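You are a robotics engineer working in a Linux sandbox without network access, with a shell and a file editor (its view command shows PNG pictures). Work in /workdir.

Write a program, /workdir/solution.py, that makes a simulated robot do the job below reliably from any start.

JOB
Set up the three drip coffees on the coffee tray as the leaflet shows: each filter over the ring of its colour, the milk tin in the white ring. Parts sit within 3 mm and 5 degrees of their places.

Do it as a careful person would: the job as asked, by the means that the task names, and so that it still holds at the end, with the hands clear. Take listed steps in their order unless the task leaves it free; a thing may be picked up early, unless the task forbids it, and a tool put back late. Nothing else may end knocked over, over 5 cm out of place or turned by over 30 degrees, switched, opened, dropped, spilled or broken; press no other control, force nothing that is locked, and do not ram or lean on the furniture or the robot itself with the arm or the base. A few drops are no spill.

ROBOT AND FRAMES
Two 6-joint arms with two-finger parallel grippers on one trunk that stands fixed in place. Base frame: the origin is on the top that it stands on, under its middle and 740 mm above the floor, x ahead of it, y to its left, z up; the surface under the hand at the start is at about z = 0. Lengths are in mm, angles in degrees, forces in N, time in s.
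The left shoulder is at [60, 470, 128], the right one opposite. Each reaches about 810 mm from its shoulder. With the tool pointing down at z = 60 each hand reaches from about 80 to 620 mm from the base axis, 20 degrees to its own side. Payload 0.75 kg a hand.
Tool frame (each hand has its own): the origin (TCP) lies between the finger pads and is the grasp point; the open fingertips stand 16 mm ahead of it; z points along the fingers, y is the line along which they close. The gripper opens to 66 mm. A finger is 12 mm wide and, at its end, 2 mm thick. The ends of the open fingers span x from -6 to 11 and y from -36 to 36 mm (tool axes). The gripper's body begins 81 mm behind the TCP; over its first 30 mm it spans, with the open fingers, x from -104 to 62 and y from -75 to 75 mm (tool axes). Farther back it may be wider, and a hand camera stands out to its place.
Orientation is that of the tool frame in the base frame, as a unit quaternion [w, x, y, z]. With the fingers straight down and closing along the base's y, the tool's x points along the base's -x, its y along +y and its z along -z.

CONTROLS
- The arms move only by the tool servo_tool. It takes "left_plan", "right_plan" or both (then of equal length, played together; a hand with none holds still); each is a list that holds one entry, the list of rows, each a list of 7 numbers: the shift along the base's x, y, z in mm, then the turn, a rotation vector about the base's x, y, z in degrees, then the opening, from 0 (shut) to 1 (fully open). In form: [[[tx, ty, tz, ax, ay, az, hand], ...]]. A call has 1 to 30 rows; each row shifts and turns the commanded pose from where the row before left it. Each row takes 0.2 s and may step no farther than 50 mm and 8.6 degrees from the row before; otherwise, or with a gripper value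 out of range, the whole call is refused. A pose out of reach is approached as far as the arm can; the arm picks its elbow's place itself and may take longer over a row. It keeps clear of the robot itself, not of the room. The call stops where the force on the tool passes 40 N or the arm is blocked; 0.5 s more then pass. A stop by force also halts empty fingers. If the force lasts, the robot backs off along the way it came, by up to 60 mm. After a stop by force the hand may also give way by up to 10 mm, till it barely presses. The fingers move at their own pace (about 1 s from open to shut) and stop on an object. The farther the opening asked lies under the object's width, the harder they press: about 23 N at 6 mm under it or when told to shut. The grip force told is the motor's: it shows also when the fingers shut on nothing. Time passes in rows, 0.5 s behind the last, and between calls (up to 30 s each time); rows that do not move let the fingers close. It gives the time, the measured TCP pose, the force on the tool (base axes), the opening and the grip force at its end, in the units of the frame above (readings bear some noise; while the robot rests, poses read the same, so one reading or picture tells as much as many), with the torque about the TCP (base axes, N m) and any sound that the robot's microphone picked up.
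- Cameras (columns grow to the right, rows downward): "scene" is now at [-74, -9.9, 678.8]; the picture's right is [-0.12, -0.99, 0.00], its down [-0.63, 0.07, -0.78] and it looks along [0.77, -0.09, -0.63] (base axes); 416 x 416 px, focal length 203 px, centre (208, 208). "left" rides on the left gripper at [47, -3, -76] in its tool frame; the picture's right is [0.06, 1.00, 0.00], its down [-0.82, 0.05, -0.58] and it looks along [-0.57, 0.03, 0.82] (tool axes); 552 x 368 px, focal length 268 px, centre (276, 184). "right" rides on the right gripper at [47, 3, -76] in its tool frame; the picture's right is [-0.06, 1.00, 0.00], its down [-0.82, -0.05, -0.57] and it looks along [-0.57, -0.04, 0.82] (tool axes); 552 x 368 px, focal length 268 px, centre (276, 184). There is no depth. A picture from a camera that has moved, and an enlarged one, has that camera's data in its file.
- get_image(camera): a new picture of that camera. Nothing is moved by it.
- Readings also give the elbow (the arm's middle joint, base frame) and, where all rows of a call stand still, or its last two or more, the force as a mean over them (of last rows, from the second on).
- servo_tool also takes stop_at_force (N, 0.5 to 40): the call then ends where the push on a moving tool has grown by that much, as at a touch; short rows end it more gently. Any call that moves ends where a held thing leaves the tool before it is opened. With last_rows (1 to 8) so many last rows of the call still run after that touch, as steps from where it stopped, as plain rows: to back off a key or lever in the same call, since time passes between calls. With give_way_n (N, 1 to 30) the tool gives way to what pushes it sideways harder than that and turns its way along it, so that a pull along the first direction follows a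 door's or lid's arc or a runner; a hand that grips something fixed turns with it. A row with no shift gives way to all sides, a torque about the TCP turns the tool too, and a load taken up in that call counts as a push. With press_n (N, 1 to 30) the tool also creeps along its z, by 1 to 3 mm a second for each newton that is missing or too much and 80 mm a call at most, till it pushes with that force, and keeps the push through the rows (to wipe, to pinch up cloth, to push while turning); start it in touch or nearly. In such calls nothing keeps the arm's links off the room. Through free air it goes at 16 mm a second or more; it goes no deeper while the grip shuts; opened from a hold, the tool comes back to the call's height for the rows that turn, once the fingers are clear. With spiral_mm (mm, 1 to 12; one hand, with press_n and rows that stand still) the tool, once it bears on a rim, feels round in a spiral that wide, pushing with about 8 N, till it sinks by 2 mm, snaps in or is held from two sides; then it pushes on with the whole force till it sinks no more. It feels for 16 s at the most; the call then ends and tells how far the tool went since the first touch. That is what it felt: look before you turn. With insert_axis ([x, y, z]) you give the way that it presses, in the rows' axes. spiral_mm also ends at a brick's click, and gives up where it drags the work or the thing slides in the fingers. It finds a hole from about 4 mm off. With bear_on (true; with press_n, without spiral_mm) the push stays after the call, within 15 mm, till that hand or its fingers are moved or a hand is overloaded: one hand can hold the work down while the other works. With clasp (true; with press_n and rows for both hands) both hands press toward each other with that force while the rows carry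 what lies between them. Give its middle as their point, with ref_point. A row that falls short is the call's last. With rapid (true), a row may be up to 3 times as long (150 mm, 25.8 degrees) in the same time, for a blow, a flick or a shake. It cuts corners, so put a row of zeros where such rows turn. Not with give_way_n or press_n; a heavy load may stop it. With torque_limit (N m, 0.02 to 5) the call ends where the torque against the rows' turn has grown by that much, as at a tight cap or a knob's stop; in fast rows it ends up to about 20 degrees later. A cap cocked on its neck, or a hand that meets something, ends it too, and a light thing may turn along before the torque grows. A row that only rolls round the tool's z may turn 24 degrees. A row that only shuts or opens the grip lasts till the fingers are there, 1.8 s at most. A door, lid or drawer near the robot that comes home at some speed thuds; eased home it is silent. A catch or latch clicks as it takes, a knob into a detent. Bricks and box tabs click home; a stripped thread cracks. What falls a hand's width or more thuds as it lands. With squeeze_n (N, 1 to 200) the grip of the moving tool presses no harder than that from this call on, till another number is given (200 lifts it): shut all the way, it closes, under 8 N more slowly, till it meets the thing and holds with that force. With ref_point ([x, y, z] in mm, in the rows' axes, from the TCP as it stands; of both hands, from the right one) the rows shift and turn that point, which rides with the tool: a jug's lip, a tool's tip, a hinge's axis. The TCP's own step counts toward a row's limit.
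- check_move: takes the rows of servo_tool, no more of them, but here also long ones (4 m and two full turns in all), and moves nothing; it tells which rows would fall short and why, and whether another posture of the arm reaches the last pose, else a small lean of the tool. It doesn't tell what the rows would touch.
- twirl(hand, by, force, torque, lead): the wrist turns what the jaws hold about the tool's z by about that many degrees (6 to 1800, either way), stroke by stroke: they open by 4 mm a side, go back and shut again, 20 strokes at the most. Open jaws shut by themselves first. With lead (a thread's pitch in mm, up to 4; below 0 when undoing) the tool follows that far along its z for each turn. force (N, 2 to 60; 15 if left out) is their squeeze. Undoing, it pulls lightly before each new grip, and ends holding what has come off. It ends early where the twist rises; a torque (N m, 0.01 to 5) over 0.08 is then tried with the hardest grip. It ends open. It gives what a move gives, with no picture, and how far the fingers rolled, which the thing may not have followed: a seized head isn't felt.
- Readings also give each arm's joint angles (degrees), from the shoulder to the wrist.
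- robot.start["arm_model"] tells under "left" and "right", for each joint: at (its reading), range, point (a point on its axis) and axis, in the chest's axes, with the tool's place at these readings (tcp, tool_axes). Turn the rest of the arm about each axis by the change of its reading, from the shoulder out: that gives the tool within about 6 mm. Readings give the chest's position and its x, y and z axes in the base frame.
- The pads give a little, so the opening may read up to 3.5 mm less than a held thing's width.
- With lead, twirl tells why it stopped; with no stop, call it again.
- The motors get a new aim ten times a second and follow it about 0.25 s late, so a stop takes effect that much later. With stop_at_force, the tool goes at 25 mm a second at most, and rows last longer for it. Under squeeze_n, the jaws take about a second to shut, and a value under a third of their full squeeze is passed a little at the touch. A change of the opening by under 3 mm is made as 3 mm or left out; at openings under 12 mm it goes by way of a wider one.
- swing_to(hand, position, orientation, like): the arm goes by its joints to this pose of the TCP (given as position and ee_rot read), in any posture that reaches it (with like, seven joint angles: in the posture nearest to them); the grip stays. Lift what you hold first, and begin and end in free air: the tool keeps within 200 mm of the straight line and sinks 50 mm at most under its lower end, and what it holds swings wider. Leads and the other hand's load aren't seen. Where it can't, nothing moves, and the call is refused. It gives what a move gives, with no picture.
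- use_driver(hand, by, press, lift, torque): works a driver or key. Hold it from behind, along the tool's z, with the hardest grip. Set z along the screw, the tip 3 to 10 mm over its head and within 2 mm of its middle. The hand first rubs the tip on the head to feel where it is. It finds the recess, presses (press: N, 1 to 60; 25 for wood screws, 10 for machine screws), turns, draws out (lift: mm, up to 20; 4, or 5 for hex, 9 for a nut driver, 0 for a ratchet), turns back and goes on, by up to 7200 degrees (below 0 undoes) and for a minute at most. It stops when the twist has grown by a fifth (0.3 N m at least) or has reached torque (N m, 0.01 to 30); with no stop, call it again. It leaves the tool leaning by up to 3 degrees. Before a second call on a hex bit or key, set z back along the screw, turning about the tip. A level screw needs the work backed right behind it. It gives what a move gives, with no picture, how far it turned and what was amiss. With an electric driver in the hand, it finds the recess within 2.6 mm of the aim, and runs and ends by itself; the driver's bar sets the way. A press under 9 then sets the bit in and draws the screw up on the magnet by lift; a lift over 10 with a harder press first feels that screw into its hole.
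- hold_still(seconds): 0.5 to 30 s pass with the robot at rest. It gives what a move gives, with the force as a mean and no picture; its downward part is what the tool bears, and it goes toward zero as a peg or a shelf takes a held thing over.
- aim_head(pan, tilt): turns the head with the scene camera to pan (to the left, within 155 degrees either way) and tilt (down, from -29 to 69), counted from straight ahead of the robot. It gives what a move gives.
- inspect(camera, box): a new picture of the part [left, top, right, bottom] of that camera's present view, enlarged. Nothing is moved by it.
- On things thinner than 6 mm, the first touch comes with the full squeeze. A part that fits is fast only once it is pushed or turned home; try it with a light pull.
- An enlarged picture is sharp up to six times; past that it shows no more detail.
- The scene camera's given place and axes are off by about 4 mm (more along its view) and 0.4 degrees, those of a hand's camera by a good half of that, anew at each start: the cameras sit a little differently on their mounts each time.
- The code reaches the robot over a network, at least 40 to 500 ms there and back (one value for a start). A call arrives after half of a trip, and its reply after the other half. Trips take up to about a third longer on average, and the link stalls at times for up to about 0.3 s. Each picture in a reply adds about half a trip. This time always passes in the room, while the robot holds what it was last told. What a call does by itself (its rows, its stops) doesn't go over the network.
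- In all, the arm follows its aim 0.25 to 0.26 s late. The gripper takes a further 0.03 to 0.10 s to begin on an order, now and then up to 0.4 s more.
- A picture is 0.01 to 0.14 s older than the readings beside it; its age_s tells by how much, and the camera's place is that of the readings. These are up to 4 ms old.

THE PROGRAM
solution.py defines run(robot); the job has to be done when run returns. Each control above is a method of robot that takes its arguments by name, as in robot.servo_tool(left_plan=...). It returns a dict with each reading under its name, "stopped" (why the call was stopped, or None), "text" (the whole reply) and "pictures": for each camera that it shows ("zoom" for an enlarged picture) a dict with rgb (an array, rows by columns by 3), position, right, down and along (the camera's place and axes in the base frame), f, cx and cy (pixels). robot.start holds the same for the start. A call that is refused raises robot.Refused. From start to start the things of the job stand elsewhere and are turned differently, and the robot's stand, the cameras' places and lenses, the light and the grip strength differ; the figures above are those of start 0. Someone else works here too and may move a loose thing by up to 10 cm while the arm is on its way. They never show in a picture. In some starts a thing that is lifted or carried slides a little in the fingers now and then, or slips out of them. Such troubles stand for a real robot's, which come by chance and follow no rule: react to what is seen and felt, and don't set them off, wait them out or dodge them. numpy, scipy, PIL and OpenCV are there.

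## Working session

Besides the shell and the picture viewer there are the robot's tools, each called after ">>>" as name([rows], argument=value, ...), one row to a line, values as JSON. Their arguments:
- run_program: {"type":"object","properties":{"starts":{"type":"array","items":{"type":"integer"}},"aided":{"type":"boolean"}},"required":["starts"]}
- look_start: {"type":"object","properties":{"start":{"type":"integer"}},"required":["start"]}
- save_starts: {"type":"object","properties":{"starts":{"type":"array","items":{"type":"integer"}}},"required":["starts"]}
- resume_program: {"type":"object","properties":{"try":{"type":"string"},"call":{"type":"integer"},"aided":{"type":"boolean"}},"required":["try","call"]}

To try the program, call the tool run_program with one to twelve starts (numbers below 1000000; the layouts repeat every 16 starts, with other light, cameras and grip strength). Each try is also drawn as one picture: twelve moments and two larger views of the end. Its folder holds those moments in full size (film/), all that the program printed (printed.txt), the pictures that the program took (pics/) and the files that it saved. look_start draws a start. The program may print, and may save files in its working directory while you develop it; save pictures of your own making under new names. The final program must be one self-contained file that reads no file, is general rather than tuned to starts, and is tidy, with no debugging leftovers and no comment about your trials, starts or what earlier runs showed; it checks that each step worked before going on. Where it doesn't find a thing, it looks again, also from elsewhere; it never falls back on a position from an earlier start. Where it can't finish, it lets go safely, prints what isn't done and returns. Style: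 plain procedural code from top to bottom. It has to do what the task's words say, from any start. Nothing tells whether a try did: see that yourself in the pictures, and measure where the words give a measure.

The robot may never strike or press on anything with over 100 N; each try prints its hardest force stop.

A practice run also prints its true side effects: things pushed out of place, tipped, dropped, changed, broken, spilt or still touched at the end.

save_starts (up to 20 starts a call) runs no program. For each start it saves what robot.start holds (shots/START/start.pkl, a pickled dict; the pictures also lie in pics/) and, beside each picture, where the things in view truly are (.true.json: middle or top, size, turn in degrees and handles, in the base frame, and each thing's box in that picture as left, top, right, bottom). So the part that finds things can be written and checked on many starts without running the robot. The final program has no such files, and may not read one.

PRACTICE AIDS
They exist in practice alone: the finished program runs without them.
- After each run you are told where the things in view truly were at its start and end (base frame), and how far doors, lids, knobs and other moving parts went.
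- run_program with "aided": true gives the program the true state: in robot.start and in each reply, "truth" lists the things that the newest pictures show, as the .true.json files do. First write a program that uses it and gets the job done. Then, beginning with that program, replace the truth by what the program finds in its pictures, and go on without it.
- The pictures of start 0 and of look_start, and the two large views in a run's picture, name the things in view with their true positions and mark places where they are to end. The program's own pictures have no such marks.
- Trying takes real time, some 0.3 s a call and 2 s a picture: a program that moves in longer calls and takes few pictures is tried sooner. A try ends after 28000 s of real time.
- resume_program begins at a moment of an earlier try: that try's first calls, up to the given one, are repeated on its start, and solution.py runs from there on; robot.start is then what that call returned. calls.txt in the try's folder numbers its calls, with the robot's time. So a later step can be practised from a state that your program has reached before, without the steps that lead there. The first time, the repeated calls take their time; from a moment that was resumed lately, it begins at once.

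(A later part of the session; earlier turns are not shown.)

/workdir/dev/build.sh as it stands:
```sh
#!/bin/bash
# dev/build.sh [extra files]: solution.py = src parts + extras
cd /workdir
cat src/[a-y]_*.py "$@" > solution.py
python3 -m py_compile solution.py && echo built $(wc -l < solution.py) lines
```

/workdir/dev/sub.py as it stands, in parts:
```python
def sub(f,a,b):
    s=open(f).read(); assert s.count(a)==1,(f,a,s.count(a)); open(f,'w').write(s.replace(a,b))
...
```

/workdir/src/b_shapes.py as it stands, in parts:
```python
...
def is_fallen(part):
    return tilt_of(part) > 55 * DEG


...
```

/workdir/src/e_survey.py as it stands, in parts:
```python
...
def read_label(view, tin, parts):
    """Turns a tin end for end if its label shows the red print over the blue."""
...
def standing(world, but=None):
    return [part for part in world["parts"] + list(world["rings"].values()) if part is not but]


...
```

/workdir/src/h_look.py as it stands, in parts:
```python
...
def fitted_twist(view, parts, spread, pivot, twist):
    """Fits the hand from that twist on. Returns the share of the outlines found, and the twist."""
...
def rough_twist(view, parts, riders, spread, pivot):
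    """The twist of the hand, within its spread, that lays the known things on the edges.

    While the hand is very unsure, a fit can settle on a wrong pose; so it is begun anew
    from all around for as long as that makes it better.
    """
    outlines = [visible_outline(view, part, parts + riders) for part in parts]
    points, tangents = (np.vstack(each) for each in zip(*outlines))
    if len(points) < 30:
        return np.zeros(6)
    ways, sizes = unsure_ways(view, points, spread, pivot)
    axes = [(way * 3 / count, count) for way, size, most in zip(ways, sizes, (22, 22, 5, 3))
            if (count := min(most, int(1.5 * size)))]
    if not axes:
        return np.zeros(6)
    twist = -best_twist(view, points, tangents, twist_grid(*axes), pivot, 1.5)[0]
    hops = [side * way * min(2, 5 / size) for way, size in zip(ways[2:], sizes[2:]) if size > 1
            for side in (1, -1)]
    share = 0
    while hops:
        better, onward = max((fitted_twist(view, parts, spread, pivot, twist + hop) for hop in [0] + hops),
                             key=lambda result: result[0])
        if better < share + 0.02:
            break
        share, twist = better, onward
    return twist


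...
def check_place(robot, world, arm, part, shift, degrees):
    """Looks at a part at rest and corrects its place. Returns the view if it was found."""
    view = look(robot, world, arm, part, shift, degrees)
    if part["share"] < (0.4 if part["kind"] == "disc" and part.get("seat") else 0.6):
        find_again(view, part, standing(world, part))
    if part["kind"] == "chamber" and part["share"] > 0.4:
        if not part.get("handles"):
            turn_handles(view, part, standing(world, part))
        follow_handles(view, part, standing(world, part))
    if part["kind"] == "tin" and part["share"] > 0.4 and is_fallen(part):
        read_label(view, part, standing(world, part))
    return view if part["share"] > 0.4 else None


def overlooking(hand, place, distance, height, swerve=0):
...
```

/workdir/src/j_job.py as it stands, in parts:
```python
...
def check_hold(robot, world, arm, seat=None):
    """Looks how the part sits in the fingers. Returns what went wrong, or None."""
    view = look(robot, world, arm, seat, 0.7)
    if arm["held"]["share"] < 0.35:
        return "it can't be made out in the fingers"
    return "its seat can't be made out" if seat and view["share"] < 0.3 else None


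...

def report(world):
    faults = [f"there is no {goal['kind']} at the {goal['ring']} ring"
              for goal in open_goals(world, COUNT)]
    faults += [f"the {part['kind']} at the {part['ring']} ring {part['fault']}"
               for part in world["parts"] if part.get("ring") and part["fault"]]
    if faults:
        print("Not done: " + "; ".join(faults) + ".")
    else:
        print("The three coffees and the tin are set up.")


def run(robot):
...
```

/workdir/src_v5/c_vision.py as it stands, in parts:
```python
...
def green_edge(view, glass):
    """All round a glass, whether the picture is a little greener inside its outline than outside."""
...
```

```bash
cd /workdir; cat src/c_vision.py
```

```text
# ---------------------------------------------------------------- pictures and edge fits

def view_of(picture):
    """A picture made ready for edge searches. The columns of "R" are the camera's axes."""
    left, _, right = np.linalg.svd(np.array([picture[k] for k in ("right", "down", "along")]).T)
    rgb = picture["rgb"]
    tones = cv2.GaussianBlur(rgb.astype(np.float32), (0, 0), 0.6)
    return {"rgb": rgb, "tones": tones, "p": np.array(picture["position"], float),
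            "R": left @ right, "f": picture["f"], "blocks": [],
            "centre": np.array([picture["cx"], picture["cy"]]) - 0.5}


def project(view, points):
    local = (np.asarray(points, float) - view["p"]) @ view["R"]
    return view["centre"] + view["f"] * local[..., :2] / np.maximum(local[..., 2:], 1.0)


def inside(view, pixels, margin):
    height, width = view["rgb"].shape[:2]
    return ((pixels >= margin).all(-1) & (pixels[..., 0] < width - 1 - margin)
            & (pixels[..., 1] < height - 1 - margin))


def hidden_by_robot(view, points):
    """Which points lie behind one of the view's convex blocks, given in the camera's frame."""
    points = (points - view["p"]) @ view["R"]
    hidden = np.zeros(len(points), bool)
    for planes in view["blocks"]:
        start = points @ planes[:, :3].T + planes[:, 3]
        change = planes[:, 3] - start
        crossing = -start / np.where(np.abs(change) < 1e-9, 1e-9, change)
        enter = np.where(change < 0, crossing, 0).max(1)
        leave = np.where(change >= 0, crossing, 1).min(1)
        hidden |= np.maximum(enter, 0) < np.minimum(leave, 1)
    return hidden


def visible_outline(view, part, parts, spacing=None):
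    """The part's edge points that this view can show, with their tangents."""
    if spacing is None:
        spacing = np.clip(4 * np.linalg.norm(part["p"] - view["p"]) / view["f"], 1.5, 6)
    points, tangents = outline(part, view["p"], spacing)
    keep = inside(view, project(view, points), 3) & ((points - view["p"]) @ view["R"][:, 2] > 20)
    points, tangents = points[keep], tangents[keep]
    keep = ~hidden_by_robot(view, points)
    points, tangents = points[keep], tangents[keep]
    others = [other for other in parts if other is not part]
    keep = ~hidden_by_parts(points, view["p"], [part] + others)
    return points[keep], tangents[keep]


def tones_on(view, part, parts, circles):
    """The picture's colours where it shows the given circles of a part."""
    a = np.linspace(0, 2 * np.pi, 40, endpoint=False)
    points = np.vstack([np.c_[r * np.cos(a), r * np.sin(a), np.full(40, z)] for r, z in circles])
    points = points @ part["R"].T + part["p"]
    points = points[inside(view, project(view, points), 1)]
    points = points[~hidden_by_robot(view, points)]
    points = points[~hidden_by_parts(points, view["p"], [part] + parts)]
    column, row = np.rint(project(view, points)).astype(int).T
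    return view["tones"][row, column]


def green_edge(view, glass):
    """All round a glass, whether the picture is a little greener inside its outline than outside."""
    hull = cv2.convexHull(np.float32(project(view, skin_in_place(glass))))[:, 0]
    border = np.vstack([np.linspace(a, b, int(np.linalg.norm(b - a)) + 1, endpoint=False)
                        for a, b in zip(hull, np.roll(hull, 1, 0))])
    sides = hull.mean(0) + np.multiply.outer([0.85, 1.15], border - hull.mean(0))
    sides = np.int32(np.rint(sides[:, inside(view, sides, 1).all(0)]))
    tones = np.log(view["tones"][sides[..., 1], sides[..., 0]] + 20)
    inner, outer = tones[..., 1] - tones[..., 0]
    return (inner > outer + 0.015) & (inner < outer + 0.25)


def colour_credit(view, part, parts):
    """What a fallen glass gains or loses as a find by its tint, and a fallen tin by its blue bands."""
    if part["kind"] not in ("glass", "tin") or not is_fallen(part):
        return 0
    if part["kind"] == "glass":
        votes = green_edge(view, part)
    else:
        red, green, blue = tones_on(view, part, parts, [(25, 7.5), (25, 44.5)]).T + 20
        votes = (blue > 1.5 * red) & (blue > 1.15 * green)
    return 0.4 * (votes.mean() - 0.5) if len(votes) > 10 else 0


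def pixels_and_normals(view, points, tangents):
    pixels = project(view, points)
    along = unit(project(view, points + 0.1 * tangents) - pixels)
    return pixels, np.stack([-along[..., 1], along[..., 0]], -1)


def direction_of(normals):
    return np.rint(np.arctan2(normals[:, 1], normals[:, 0]) * 8 / np.pi).astype(int) % 8


def even_weights(normals):
    """Weights that let an outline's directions count alike, so that no straight edge passes for it."""
    directions = direction_of(normals)
    weights = 1 / (np.bincount(directions)[directions] + len(normals) / 16)
    return weights / weights.sum()


def nearest_edges(view, pixels, normals, reach):
    """For each pixel, the offset along its normal to the likeliest edge, and its strength."""
    count = int(2 * np.ceil(reach)) + 3
    offsets = np.arange(-count, count + 1) * 0.5
    tones = 0
    for shift in (-1.5, 0, 1.5):
        line = (pixels + shift * normals[:, ::-1] * [1, -1])[:, None] \
            + offsets[:, None] * normals[:, None]
        tones = tones + cv2.remap(view["tones"], np.float32(line), None, cv2.INTER_LINEAR,
                                  borderMode=cv2.BORDER_REPLICATE) / 3
    slope = np.linalg.norm(tones[:, 2:] - tones[:, :-2], axis=2)
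    slope *= 100 / (tones.mean((1, 2))[:, None] + 60)
    before, here, after = slope[:, :-2], slope[:, 1:-1], slope[:, 2:]
    offsets = offsets[2:-2]
    merit = np.where((here > before) & (here >= after), here / (here + 8), 0)
    merit = merit * np.exp(-(offsets / reach) ** 2)
    best = np.arange(len(pixels)), merit.argmax(1)
    bend = np.minimum(before[best] - 2 * here[best] + after[best], -1e-6)
    offset = offsets[best[1]] + np.clip(0.25 * (before[best] - after[best]) / bend, -0.3, 0.3)
    return offset, np.where(merit[best] > 0, here[best] ** 2 / (here[best] ** 2 + 12), 0)


def shift_body(body, twist, pivot):
    """Shifts a part or a view by twist[:3] and turns it about the pivot by twist[3:]."""
    rotation = turn(twist[3:])
    body["p"] = pivot + rotation @ (body["p"] - pivot) + twist[:3]
    body["R"] = rotation @ body["R"]


def loose(bodies, shift, degrees, pivot):
    """One unknown of a fit: bodies that move as one, and how far they may be off."""
    spread = np.r_[np.broadcast_to(shift, 3), np.broadcast_to(degrees, 3) * DEG]
    return {"bodies": bodies, "pivot": np.array(pivot, float), "twist": np.zeros(6),
            "prior": np.diag(1 / spread ** 2)}


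def fit(sightings, unknowns, parts, reaches=(5, 3, 2, 1.5, 1.5)):
    """Moves the unknowns until the outlines of the (view, part) sightings lie on edges.

    Returns, for each sighting, the share of its outline that found an edge and the
    number of its points. Each unknown gets "spread", how unsure it still is.
    """
    size = 6 * len(unknowns)
    local = []
    for round_number, reach in enumerate(reaches):
        if round_number in (0, 2):
            local = [visible_outline(view, part, parts) for view, part in sightings]
            local = [((points - part["p"]) @ part["R"], tangents @ part["R"])
                     for (points, tangents), (_, part) in zip(local, sightings)]
        rows, misses, weights, support = [np.zeros((0, size))], [[]], [[]], []
        for (view, part), (points, tangents) in zip(sightings, local):
            if len(points) < 4:
                support.append((0.0, 0))
                continue
            points, tangents = points @ part["R"].T + part["p"], tangents @ part["R"].T
            pixels, normals = pixels_and_normals(view, points, tangents)
            miss, strength = nearest_edges(view, pixels, normals, reach)
            support.append((strength * (np.abs(miss) < 1.0) @ even_weights(normals), len(points)))
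            depth = (points - view["p"]) @ view["R"][:, 2]
            outward = np.sum(normals * (pixels - view["centre"]), 1)
            slope = np.c_[view["f"] * normals, -outward] @ view["R"].T / depth[:, None]
            row = np.zeros((len(points), size))
            for k, unknown in enumerate(unknowns):
                sign = (any(body is part for body in unknown["bodies"])
                        - any(body is view for body in unknown["bodies"]))
                if sign:
                    arm = points - unknown["pivot"] - unknown["twist"][:3]
                    row[:, 6 * k:6 * k + 6] = sign * np.c_[slope, np.cross(arm, slope)]
            rows.append(row)
            misses.append(miss)
            weights.append(strength)
        rows, misses, weights = np.vstack(rows), np.hstack(misses), np.hstack(weights)
        prior = np.zeros((size, size))
        for k, unknown in enumerate(unknowns):
            prior[6 * k:6 * k + 6, 6 * k:6 * k + 6] = unknown["prior"]
        so_far = np.hstack([unknown["twist"] for unknown in unknowns])
        step = np.zeros(size)
        for _ in range(4):
            weight = weights / (1 + ((misses - rows @ step) / (0.4 * reach)) ** 2) ** 2
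            evidence = rows.T @ (rows * weight[:, None])
            step = np.linalg.solve(evidence + prior, rows.T @ (weight * misses) - prior @ so_far)
        for k, unknown in enumerate(unknowns):
            own = slice(6 * k, 6 * k + 6)
            for body in unknown["bodies"]:
                shift_body(body, step[own], unknown["pivot"] + unknown["twist"][:3])
            unknown["twist"] = unknown["twist"] + step[own]
            unknown["spread"] = np.linalg.inv(evidence + prior)[own, own]
    return [(share + colour_credit(view, part, parts), count)
            for (share, count), (view, part) in zip(support, sightings)]


def edge_maps(view, blur):
    """For eight directions, how clearly an edge with that normal lies at each pixel."""
    key = ("maps", blur)
    if key not in view:
        tones = 100 * np.log(view["tones"] + 60)
        gx, gy = cv2.Sobel(tones, cv2.CV_32F, 1, 0) / 8, cv2.Sobel(tones, cv2.CV_32F, 0, 1) / 8
        xx, xy, yy = (gx * gx).sum(2), (gx * gy).sum(2), (gy * gy).sum(2)
        maps = []
        for angle in np.arange(8) * np.pi / 8:
            c, s = np.float32(np.cos(angle)), np.float32(np.sin(angle))
            power = np.maximum(c * c * xx + 2 * c * s * xy + s * s * yy, 0)
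            clear = cv2.GaussianBlur(power / (xx + yy + 8) * (power / (xx + yy + 1e-3)) ** 2,
                                     (0, 0), blur)
            maps.append(clear - 0.7 * cv2.blur(clear, (21, 21)))
        view[key] = np.pad(np.array(maps), ((0, 0), (1, 1), (1, 1)))
    return view[key]


def edge_score(view, pixels, normals, blur):
    """The mean edge clarity over the last axis of an array of pixels."""
    maps = edge_maps(view, blur)
    column = np.clip(pixels[..., 0] + 1.5, 0, maps.shape[2] - 1).astype(int)
    row = np.clip(pixels[..., 1] + 1.5, 0, maps.shape[1] - 1).astype(int)
    return maps[direction_of(normals), row, column] @ even_weights(normals)


def best_twist(view, points, tangents, twists, pivot, blur=1.0):
    """Of many small motions of an outline, the one that lays it best on the edges."""
    pick = slice(None, None, len(points) // 250 + 1)
    points, tangents = points[pick], tangents[pick]
    _, normals = pixels_and_normals(view, points, tangents)
    scores = []
    for chunk in np.array_split(twists, len(twists) // 2000 + 1):
        moved = (points - pivot) @ turn(chunk[:, 3:]).transpose(0, 2, 1) + pivot
        scores.append(edge_score(view, project(view, moved + chunk[:, None, :3]), normals, blur))
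    scores = np.hstack(scores)
    return twists[scores.argmax()], scores.max()


def twist_grid(*axes):
    """All sums of steps along the given (twist of one step, steps to either side) axes."""
    counts = np.array(list(itertools.product(*[range(-n, n + 1) for _, n in axes])))
    return counts @ np.array([step for step, _ in axes], float)
```

```bash
cd /workdir; cat src/i_track.py; cat src/a_head.py; cat dev/t79.py; cat dev/x_log.py
```

```text
# ---------------------------------------------------------------- keeping track of the table

# How far from its ring's middle a part may sit before it is set once more. Those that
# carry others get less, because the offsets add up.
LEEWAY = {"tin": 2.2, "glass": 2.2, "plate": 1.8, "chamber": 1.8, "disc": 2.7, "lid": 2.2}
DISC_PLAY = 1.9


def note_changes(world):
    """Marks where parts were lost, and where the head sees a change that no known part explains."""
    first, now = world["head"]["tones"], world["latest"]["tones"]
    difference = now * np.median((first + 1) / (now + 1)) - first
    mask = np.clip(np.linalg.norm(cv2.GaussianBlur(difference, (0, 0), 0.6), axis=2) / 14 - 0.6, 0, 1)
    mask = cv2.morphologyEx(mask, cv2.MORPH_CLOSE, np.ones((7, 7)))
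    for parts, mark in ((world["lost"], 0.5), (world["parts"], 0)):
        for part in parts:
            pixels = project(world["head"], skin_in_place(part))
            shape = cv2.fillConvexPoly(0 * mask, cv2.convexHull(np.int32(np.rint(pixels))), 1)
            mask = np.maximum(mask, mark * shape) if mark else mask * (1 - shape)
    world["changed"] = cv2.GaussianBlur(mask, (0, 0), 1.2)


def survey(robot, world, area):
    """With both hands parked, an enlarged view of an area of the table."""
    for arm in world["arms"].values():
        park(robot, world, arm)
    whole = robot.get_image(camera="scene")["pictures"]["scene"]
    world["latest"] = view_of(whole)
    world.setdefault("head", world["latest"])
    corners = box_corners([*area[0], 0], [*area[1], 100])
    return head_view(world, stitched(whole, head_tiles(robot, world, corners, 70)))


def first_survey(robot, world):
    """Finds the tray, the mat, the leaflet and the parts. Returns whether the tray was found."""
    for pan, tilt in ((-6, 50), (0, 44), (-12, 56)):
        robot.aim_head(pan=pan, tilt=tilt)
        world.pop("head", None)
        view = survey(robot, world, WORK_AREA)
        if found := find_rings(view, []):
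            break
    else:
        return False
    world["rings"], world["tray"] = found
    world["mat"] = find_mat(view, world["tray"])
    refine_head(view, world, False)
    world["mat"] = find_mat(view, world["tray"])
    find_parts(view, world, WORK_AREA)
    refine_head(view, world, False)
    world["mat"] = find_mat(view, world["tray"])
    refine_head(view, world, True)
    world["leaflet"], world["ground"] = find_leaflet(world["head"]), ground_of(world)
    return True


def forget(world, part):
    """Strikes off a part that isn't where it was thought to be, and what sat on it."""
    world["parts"] = [other for other in world["parts"] if other is not part]
    world["lost"].append(part)
    for other in world["parts"]:
        if other.get("seat") is part:
            forget(world, other)


def follow_tray(view, world):
    """Finds the tray anew if it has been moved, and with it what stands on it."""
    rings = [dict(ring) for ring in world["rings"].values()]
    placed = [part for part in world["parts"] if part.get("ring")]
    support = fit([(view, ring) for ring in rings], [loose(rings, 0.3, 0.1, world["tray"]["p"])],
                  world["parts"], (2, 1.5))
    if sum((share - 0.25) * count for share, count in support) > 0:
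        return
    found = find_rings(view, [])
    if found and np.linalg.norm(found[1]["p"] - world["tray"]["p"]) > 3:
        old, new = (unit(each["white"]["p"] - each["red"]["p"]) for each in (world["rings"], found[0]))
        twist = np.r_[found[1]["p"] - world["tray"]["p"], turn_of(aligning(old, new))]
        for body in placed + list(world["rings"].values()) + [world["tray"]]:
            shift_body(body, twist, world["tray"]["p"])
        world["ground"] = ground_of(world)


def look_over(robot, world, place, height):
    """Takes the nearer hand to where its camera looks down on a place. Returns its arm, or None."""
    hand = nearer_hand(place)
    arm = world["arms"][hand]
    far = np.linalg.norm((place - SHOULDER[hand])[:2])
    pose = overlooking(hand, place, np.interp(far, [180, 480, 640, 760], [100, 400, 470, 500]), height)
    arm["opening"] = FULL_OPENING
    return arm if make_ready(robot, world, arm) and travel(robot, world, arm, pose) else None


def borne_out(robot, world, part):
    """Whether a close look with a hand shows the part where it was found."""
    place = middle_of(part)
    arm = look_over(robot, world, place, 150) or look_over(robot, world, place, 260)
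    view = arm and check_place(robot, world, arm, part, 2.0, 3.0)
    return bool(view) and part["share"] - borrowed(view, part, standing(world, part)) > 0.4


def search(robot, world, view, area, likely, least):
    """Looks for the missing parts, fallen ones too, and has a hand check the weaker finds."""
    found = find_parts(view, world, area, likely, True, least)
    for part in found:
        if part["share"] < 0.8 and not borne_out(robot, world, part):
            forget(world, part)
    return found


def search_by_hand(robot, world):
    """Looks for the missing parts with the hands: where they were last, then all over the mat."""
    mat = world["mat"]
    places = [part["p"] for part in world["lost"][::-1]
              if (part["kind"], part["colour"]) in missing_parts(world)]
    places = places[:4] + [mat["p"] + mat["R"] @ [x, y, 0] for x, y in (
        (150, 100), (110, 330), (-110, 300), (150, -100), (110, -330), (-110, -300))]
    for place in places:
        if not (missing_parts(world) and (arm := look_over(robot, world, place, 235))):
            continue
        view = look(robot, world, arm)
        for part in world["lost"][::-1]:
            if ((part["kind"], part["colour"]) in missing_parts(world) and part.get("ring")
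                    and placed_part(world, part["kind"], part["ring"]) is None
                    and placed_part(world, SEATS[part["kind"]][0], part["ring"]) is part["seat"]):
                part["share"] = 0
                if find_again(view, part, standing(world)) > 0.65:
                    world["parts"].append(part)
                    judge_seat(view, world, part)
        area = np.clip([place[:2] - 150, place[:2] + 150], *TABLE_AREA)
        search(robot, world, view, area, anywhere, 0.5)


def resurvey(robot, world):
    """Looks over the table again, and finds anew the parts that aren't where they were."""
    view = survey(robot, world, TABLE_AREA)
    follow_tray(view, world)
    covered = [part.get("seat") for part in world["parts"]]
    for part in world["parts"]:
        part["costs"] = {}
        if part["kind"] in ("glass", "plate") and any(part is seat for seat in covered):
            continue
        trial = dict(part)
        share, count = fit([(view, trial)], [freedom(world, trial)], standing(world, part))[0]
        if part.get("ring"):
            if count > 25 and share < 0.2:
                forget(world, part)
        elif (share < 0.35 if count > 25 else part.get("doubted")):
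            forget(world, part)
        elif share > 0.5 and np.linalg.norm(trial["p"] - part["p"]) > 3:
            part.update(p=trial["p"], R=trial["R"])
    for part in standing(world):
        part.pop("doubted", None)
    note_changes(world)
    likely = partial(changed_at, world)
    find_parts(view, world, TABLE_AREA, likely, least=0.8)
    for _ in range(3):
        if not search(robot, world, view, TABLE_AREA, likely, 0.42):
            break
    search_by_hand(robot, world)


def make_ready(robot, world, arm):
    """Gets the other hand out of the way. Returns whether this one knows where it is."""
    for other in world["arms"].values():
        if other is not arm:
            park(robot, world, other)
    arm["ready"] = arm.get("ready") or get_bearings(robot, world, arm)
    return arm["ready"]


def measure_reach(robot, world):
    """Gets both hands' bearings, and shifts the map to lie as far away as the arms find it."""
    ways, gains = [], []
    for hand, arm in world["arms"].items():
        make_ready(robot, world, arm)
        heading = heading_of(hand, world["tray"]["p"] + [180, 0, 0])
        pose = SHOULDER[hand] + about_z(heading) @ [720, 0, -100], pointing(heading, 60 * DEG)
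        read = forward(hand, joints_for(arm, pose))[:2]
        ways.append(about_z(heading)[:2, 0])
        gains.append(inverse(hand, *read)[1] - inverse(hand, *pose)[1])
    shift = np.r_[np.clip(-np.linalg.solve(ways, gains), -20, 20), 0]
    for body in standing(world) + [world["tray"], world["mat"], world["head"]]:
        body["p"] = body["p"] + shift
    for arm in world["arms"].values():
        arm["errors"][SHOULDER_SHIFT] += shift
    world["leaflet"], world["ground"] = find_leaflet(world["head"]), ground_of(world)


def set_level(view, world, part, height):
    """Fits a part anew that is known to stand level at that height."""
    rim = part["p"] + part["R"][:, 2] * SHAPES[part["kind"]]["rims"][0][1]
    part.update(p=np.r_[rim[:2], height], R=about_z(yaw_of(part["R"])))
    fit([(view, part)], [loose([part], [1.5, 1.5, 0.2], [0.05, 0.05, 0.5], part["p"])],
        standing(world, part), (2.5, 2, 1.5))


def judge_seat(view, world, part):
    """Notes how a part over its ring is amiss, if it is, and whether to set it once more."""
    goal = goal_of(world, part["kind"], part["ring"])
    seated = abs(part["p"][2] - goal["p"][2]) < 2.5 and tilt_of(part) < 4.5 * DEG
    if seated:
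        set_level(view, world, part, goal["p"][2])
    if seated and part["kind"] == "disc":
        aside = (part["p"] - goal["seat"]["p"]) * [1, 1, 0]
        part["p"] = part["p"] - unit(aside) * max(0, np.linalg.norm(aside) - DISC_PLAY)
    off = np.linalg.norm((part["p"] - world["rings"][part["ring"]]["p"])[:2])
    mendable = np.linalg.norm((part["p"] - goal["p"])[:2]) > 1
    turned = 0
    if part["kind"] == "chamber":
        turned = abs(within_half_turn(yaw_of(part["R"]) - yaw_of(goal["R"])))
    part["fault"] = ("doesn't sit level" if not seated else "is off its place" if off > 3
                     else "is turned" if turned > 5 * DEG else None)
    part["settings"] = part.get("settings", 0) + 1
    part["again"] = (part["settings"] < (5 if part["fault"] else 3)
                     and (not seated or turned > 3 * DEG or off > LEEWAY[part["kind"]] and mendable))


"""Sets up three drip coffees on the coffee tray, in the order of the leaflet.

Every part is a turned shape of known profile. Its outline is fitted to the edges in
the head camera's enlarged pictures and in the hand cameras' pictures. The same fits
tell where a hand truly is and how a part sits in the fingers.
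Lengths are in mm; angles are in radians unless a name or a comment says degrees.
"""
import itertools
from functools import partial

import cv2
import numpy as np
from scipy.optimize import lsq_linear
from scipy.spatial import ConvexHull
from scipy.spatial.transform import Rotation

UP = np.array([0.0, 0.0, 1.0])
DEG = np.pi / 180

# low shares of the watched or held part, with the blown-out part of its outline and its green votes
from showlook import *
import re
for run in sys.argv[1:]:
    R=Replay(run); out=[]; lines=open(f'/workdir/runs/{run}/notes.txt').read().split('\n')
    for l in lines:
        m=re.match(r'\s*(\d+) AGAIN (\w+):\S* ([\d.-]+)>([\d.-]+)',l); h=re.match(r'\s*(\d+) +look .* held ([\d.]+)',l)
        if m and float(m[4])<.55 and not (run.endswith('130')): n=int(m[1])
        elif h and float(h[2])<.5: n=int(h[1])
        else: continue
        if n not in R.S: continue
        w,arm,watched,view,f=redo(R,n); part=watched if m else arm['held']
        if part is None: continue
        P,T=visible_outline(view,part,standing(w,part))
        if len(P)<5: out.append('%d %s unseen'%(n,part['kind'])); continue
        px,nm=pixels_and_normals(view,P,T); c,r=np.rint(px).astype(int).T; blown=(view['tones'][r,c].min(1)>235)@even_weights(nm)
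        g=green_edge(view,part) if part['kind']=='glass' else np.zeros(1)
        out.append('%d %s%s t%.0f s%.2f blown%.2f green%.2f'%(n,'held ' if h else '',part['kind'],tilt_of(part)/DEG,part['share'],blown,g.mean() if len(g) else -1))
    if out: print(run[1:3],run[9:],' | '.join(out),flush=True)


# ======== dev logging
import pickle as _pk, time as _tm, traceback as _tb, copy as _cp
_LOG=[]; _SNAP={}; _TXT=[]; _S={'n':0,'truth':[], 't0':_tm.process_time()}
np.set_printoptions(precision=1,suppress=True,linewidth=200)
def note(*a):
    _TXT.append('%3d '%_S['n']+' '.join(str(x) for x in a))
def _strip(r): return dict(r,pictures={k:{a:b for a,b in p.items() if a!='rgb'} for k,p in r.get('pictures',{}).items()})
class _Rec:
    def __init__(s,robot):
        s.r=robot; s.start=robot.start; s.Refused=robot.Refused; _LOG.append(('start',{},_strip(robot.start)))
    def __getattr__(s,name):
        f=getattr(s.r,name)
        def g(**kw):
            _S['n']+=1
            try: r=f(**kw)
            except s.Refused as e: note('REFUSED',name,e); _S['n']-=1; raise
            _LOG.append((name,kw,_strip(r)))
            if r.get('stopped'): note('STOPPED',name,r['stopped'])
            if 'time' in r: _S['time']=r['time']
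            for k in r:
                if 'sound' in k or 'hear' in k: note('SOUND',r[k])
            return r
        return g
def _nm(p): return p['kind']+':'+str(p['colour'] or '')
def _light(world): return {k:v for k,v in world.items() if k not in('head','latest','changed')}
_o={k:globals()[k] for k in 'look do_move run ease_to resurvey follow judge_seat find_again forget set_aside search_by_hand find_parts putting'.split()}
def look(robot,world,arm,watched=None,*a,**k):
    _SNAP[_S['n']+1]=_cp.deepcopy((_light(world),arm,watched,a))
    p0=pose_of(arm); h0=arm.get('hold'); w0=None if watched is None else dict(watched)
    v=_o['look'](robot,world,arm,watched,*a,**k); d=twist_between(p0,pose_of(arm)); t='   look f%.2f d%s %s'%(v['share'],d[:3],d[3:]/DEG)
    if arm['held']: d=twist_between(h0,arm['hold']); t+=' held %.2f %s %s w%.1f'%(arm['held']['share'],d[:3],d[3:]/DEG,arm['width'])
    if watched is not None: d=twist_between((w0['p'],w0['R']),(watched['p'],watched['R'])); t+=' %s %.2f %s %s'%(watched['kind'],watched.get('share',0),d[:3],d[3:]/DEG)
    note(t)
    for p in standing(world):
        if p.get('doubted'): note('DOUBT',_nm(p),p['p'])
    return v
def find_again(view,part,others):
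    w0=dict(part); r=_o['find_again'](view,part,others); d=twist_between((w0['p'],w0['R']),(part['p'],part['R'])); note('AGAIN',_nm(part),'%.2f>%.2f'%(w0.get('share',0),r),d[:3],d[3:]/DEG); return r
def ease_to(robot,arm,pose,point,way,tol,gate=0.0):
    n=_S['n']; r=_o['ease_to'](robot,arm,pose,point,way,tol,gate); note('   ease' if r else 'EASE FAILED',_S['n']-n,place_of(pose_of(arm),point)-place_of(pose,point),'tilt %.1f'%(np.linalg.norm(turn_of(pose_of(arm)[1]@pose[1].T))/DEG)); return r
def forget(world,part): note('FORGET',_nm(part),part['p']); _o['forget'](world,part)
def set_aside(*a): note('ASIDE'); _o['set_aside'](*a)
def search_by_hand(robot,world):
    if missing_parts(world): note('HANDSEARCH',missing_parts(world))
    _o['search_by_hand'](robot,world)
def find_parts(view,world,*a,**k):
    n=len(world['parts']); wanted=missing_parts(world); _o['find_parts'](view,world,*a,**k); r=world['parts'][n:]
    if len(wanted)>8: note('FOUND',len(r),'least %.2f'%min(p['share'] for p in r))
    elif wanted: note('FOUND',[(_nm(p),middle_of(p).round().tolist(),p['R'][:,2].round(2).tolist(),round(float(p['share']),2)) for p in r])
    return r
def resurvey(robot,world,*a,**k):
    _SNAP['r%d'%(_S['n']+1)]=_cp.deepcopy(_light(world)); note('RESURVEY'); r=_o['resurvey'](robot,world,*a,**k)
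    if missing_parts(world): note('MISSING',missing_parts(world))
    return r
def judge_seat(view,world,p):
    z=p['p'][2]; tilt=np.arccos(min(1,p['R'][2,2]))/DEG; _o['judge_seat'](view,world,p)
    note('REDO off' if p['again'] else '   ok off',(p['p']-world['rings'][p['ring']]['p'])[:2].round(1),'dz %.1f tilt %.1f'%(z-goal_of(world,p['kind'],p['ring'])['p'][2],tilt),'yaw %.1f'%((yaw_of(p['R'])-yaw_of(world['tray']['R']))/DEG%180-90) if p['kind']=='chamber' else '',p['fault'] or '')
def do_move(robot,world,m):
    _S['world']=world; p,g,h=m['part'],m['goal'],m['hand']
    note('MOVE t%.0f'%_S.get('time',0),_nm(p),p['p'].round(),'->',g.get('ring') or g['p'].round(),h,'lean %.0f take %.0f put %.0f cost %.0f'%(m['lean']/DEG,(m['take']-heading_of(h,p['p']))/DEG,(m['put']-heading_of(h,g['p']))/DEG,m['cost']))
    t=_o['do_move'](robot,world,m)
    if t: note('TROUBLE',t)
    return t
def run(robot):
    try: _o['run'](_Rec(robot))
    except Exception: note('CRASH',_tb.format_exc()); print(_tb.format_exc()[-600:])
    note('END cpu %.0f'%(_tm.process_time()-_S['t0']))
    if type(robot).__name__!='Replay':
        open('notes.txt','w').write('\n'.join(_TXT)+'\n'); _pk.dump((_LOG,_SNAP,{k:v for k,v in _S.get('world',{}).get('head',{}).items() if k in('p','R','f','centre')}),open('log.pkl','wb'))
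```

```bash
cd /workdir && cp -r src src_v6 && cd dev && cat > e1.py <<'EOF'
from sub import sub
sub('../src/h_look.py','''        better, onward = max((fitted_twist(view, parts, spread, pivot, twist + hop) for hop in [0] + hops),
                             key=lambda result: result[0])
''','''        results = [fitted_twist(view, parts, spread, pivot, twist + hop) for hop in [0] + hops]
        better, onward = max(results, key=lambda result: result[0])
''')
sub('../src/c_vision.py','''def pixels_and_normals(view, points, tangents):''','''def tint_credit(view, part):
    """What a standing glass gains by a clear tint, as its edges are faint against a bright top."""
    votes = green_edge(view, part) if part["kind"] == "glass" and not is_fallen(part) else []
    return 0.1 if len(votes) > 10 and votes.mean() > 0.65 else 0


def pixels_and_normals(view, points, tangents):''')
sub('../src/h_look.py','''        read_label(view, part, standing(world, part))
    return view if part["share"] > 0.4 else None
''','''        read_label(view, part, standing(world, part))
    part["share"] += tint_credit(view, part)
    return view if part["share"] > 0.4 else None
''')
sub('../src/j_job.py','''    if arm["held"]["share"] < 0.35:
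''','''    if arm["held"]["share"] + tint_credit(view, arm["held"]) < 0.35:
''')
sub('../src/j_job.py','''def report(world):
''','''def report(world):
    """Prints what isn't done, if anything."""
''')
sub('../src/j_job.py','''def run(robot):
''','''def run(robot):
    """Clears the head's view, maps the table, sets up the coffees and takes the hands away."""
''')
EOF
python e1.py; cd ..; python dev/lint.py 105; grep -n "def is_fallen" -A4 src/*.py; grep -n "def skin_in_place" -A6 src/*.py; cat dev/showlook.py | head -30
```

```text
unused run
dups []
no docstring ['note_reading']
src/b_shapes.py:102:def is_fallen(part):
src/b_shapes.py-103-    return tilt_of(part) > 55 * DEG
src/b_shapes.py-104-
src/b_shapes.py-105-
src/b_shapes.py-106-def top_heading(part):
src/b_shapes.py:131:def skin_in_place(part):
src/b_shapes.py-132-    return skin_of_part(part) @ part["R"].T + part["p"]
src/b_shapes.py-133-
src/b_shapes.py-134-
src/b_shapes.py-135-def outline(part, eye, spacing):
src/b_shapes.py-136-    """Points and tangents of all the edges of a part, as seen from the eye."""
src/b_shapes.py-137-    points, tangents = [], []
# showlook.py RUN n1 n2 ... : redo these looks with the present src and draw the outlines
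from lib import *
from replay import *
import copy
def redo(R,n):
    world,arm,watched,a=copy.deepcopy(R.S[n]); R.n=n-1
    f=look(R,world,arm,watched,*a)['share']; pic=R.reply(n)['pictures'][arm['hand']]
    if arm['held']: arm['held'].update(carried(pose_of(arm),arm['hold']))
    return world,arm,watched,hand_view(arm,pic),f
if __name__=='__main__':
    R=Replay(sys.argv[1]); ims=[]
    for n in map(int,sys.argv[2:]):
        world,arm,watched,view,f=redo(R,n); parts=standing(world)
        im=draw(view,parts,1.5 if 0 else 1,only=in_sight(view,parts,650)); cv2.putText(im,'%d f%.2f'%(n,f),(4,360),0,.5,(0,255,255),1); ims.append(im)
    cols=min(3,len(ims)); ims+=[ims[0]*0]*(-len(ims)%cols)
    cv2.imwrite('/workdir/viz/a.png',np.vstack([np.hstack(ims[i:i+cols]) for i in range(0,len(ims),cols)]))
```

```bash
cd /workdir && dev/build.sh dev/x_log.py
```

```text
built 2563 lines
```

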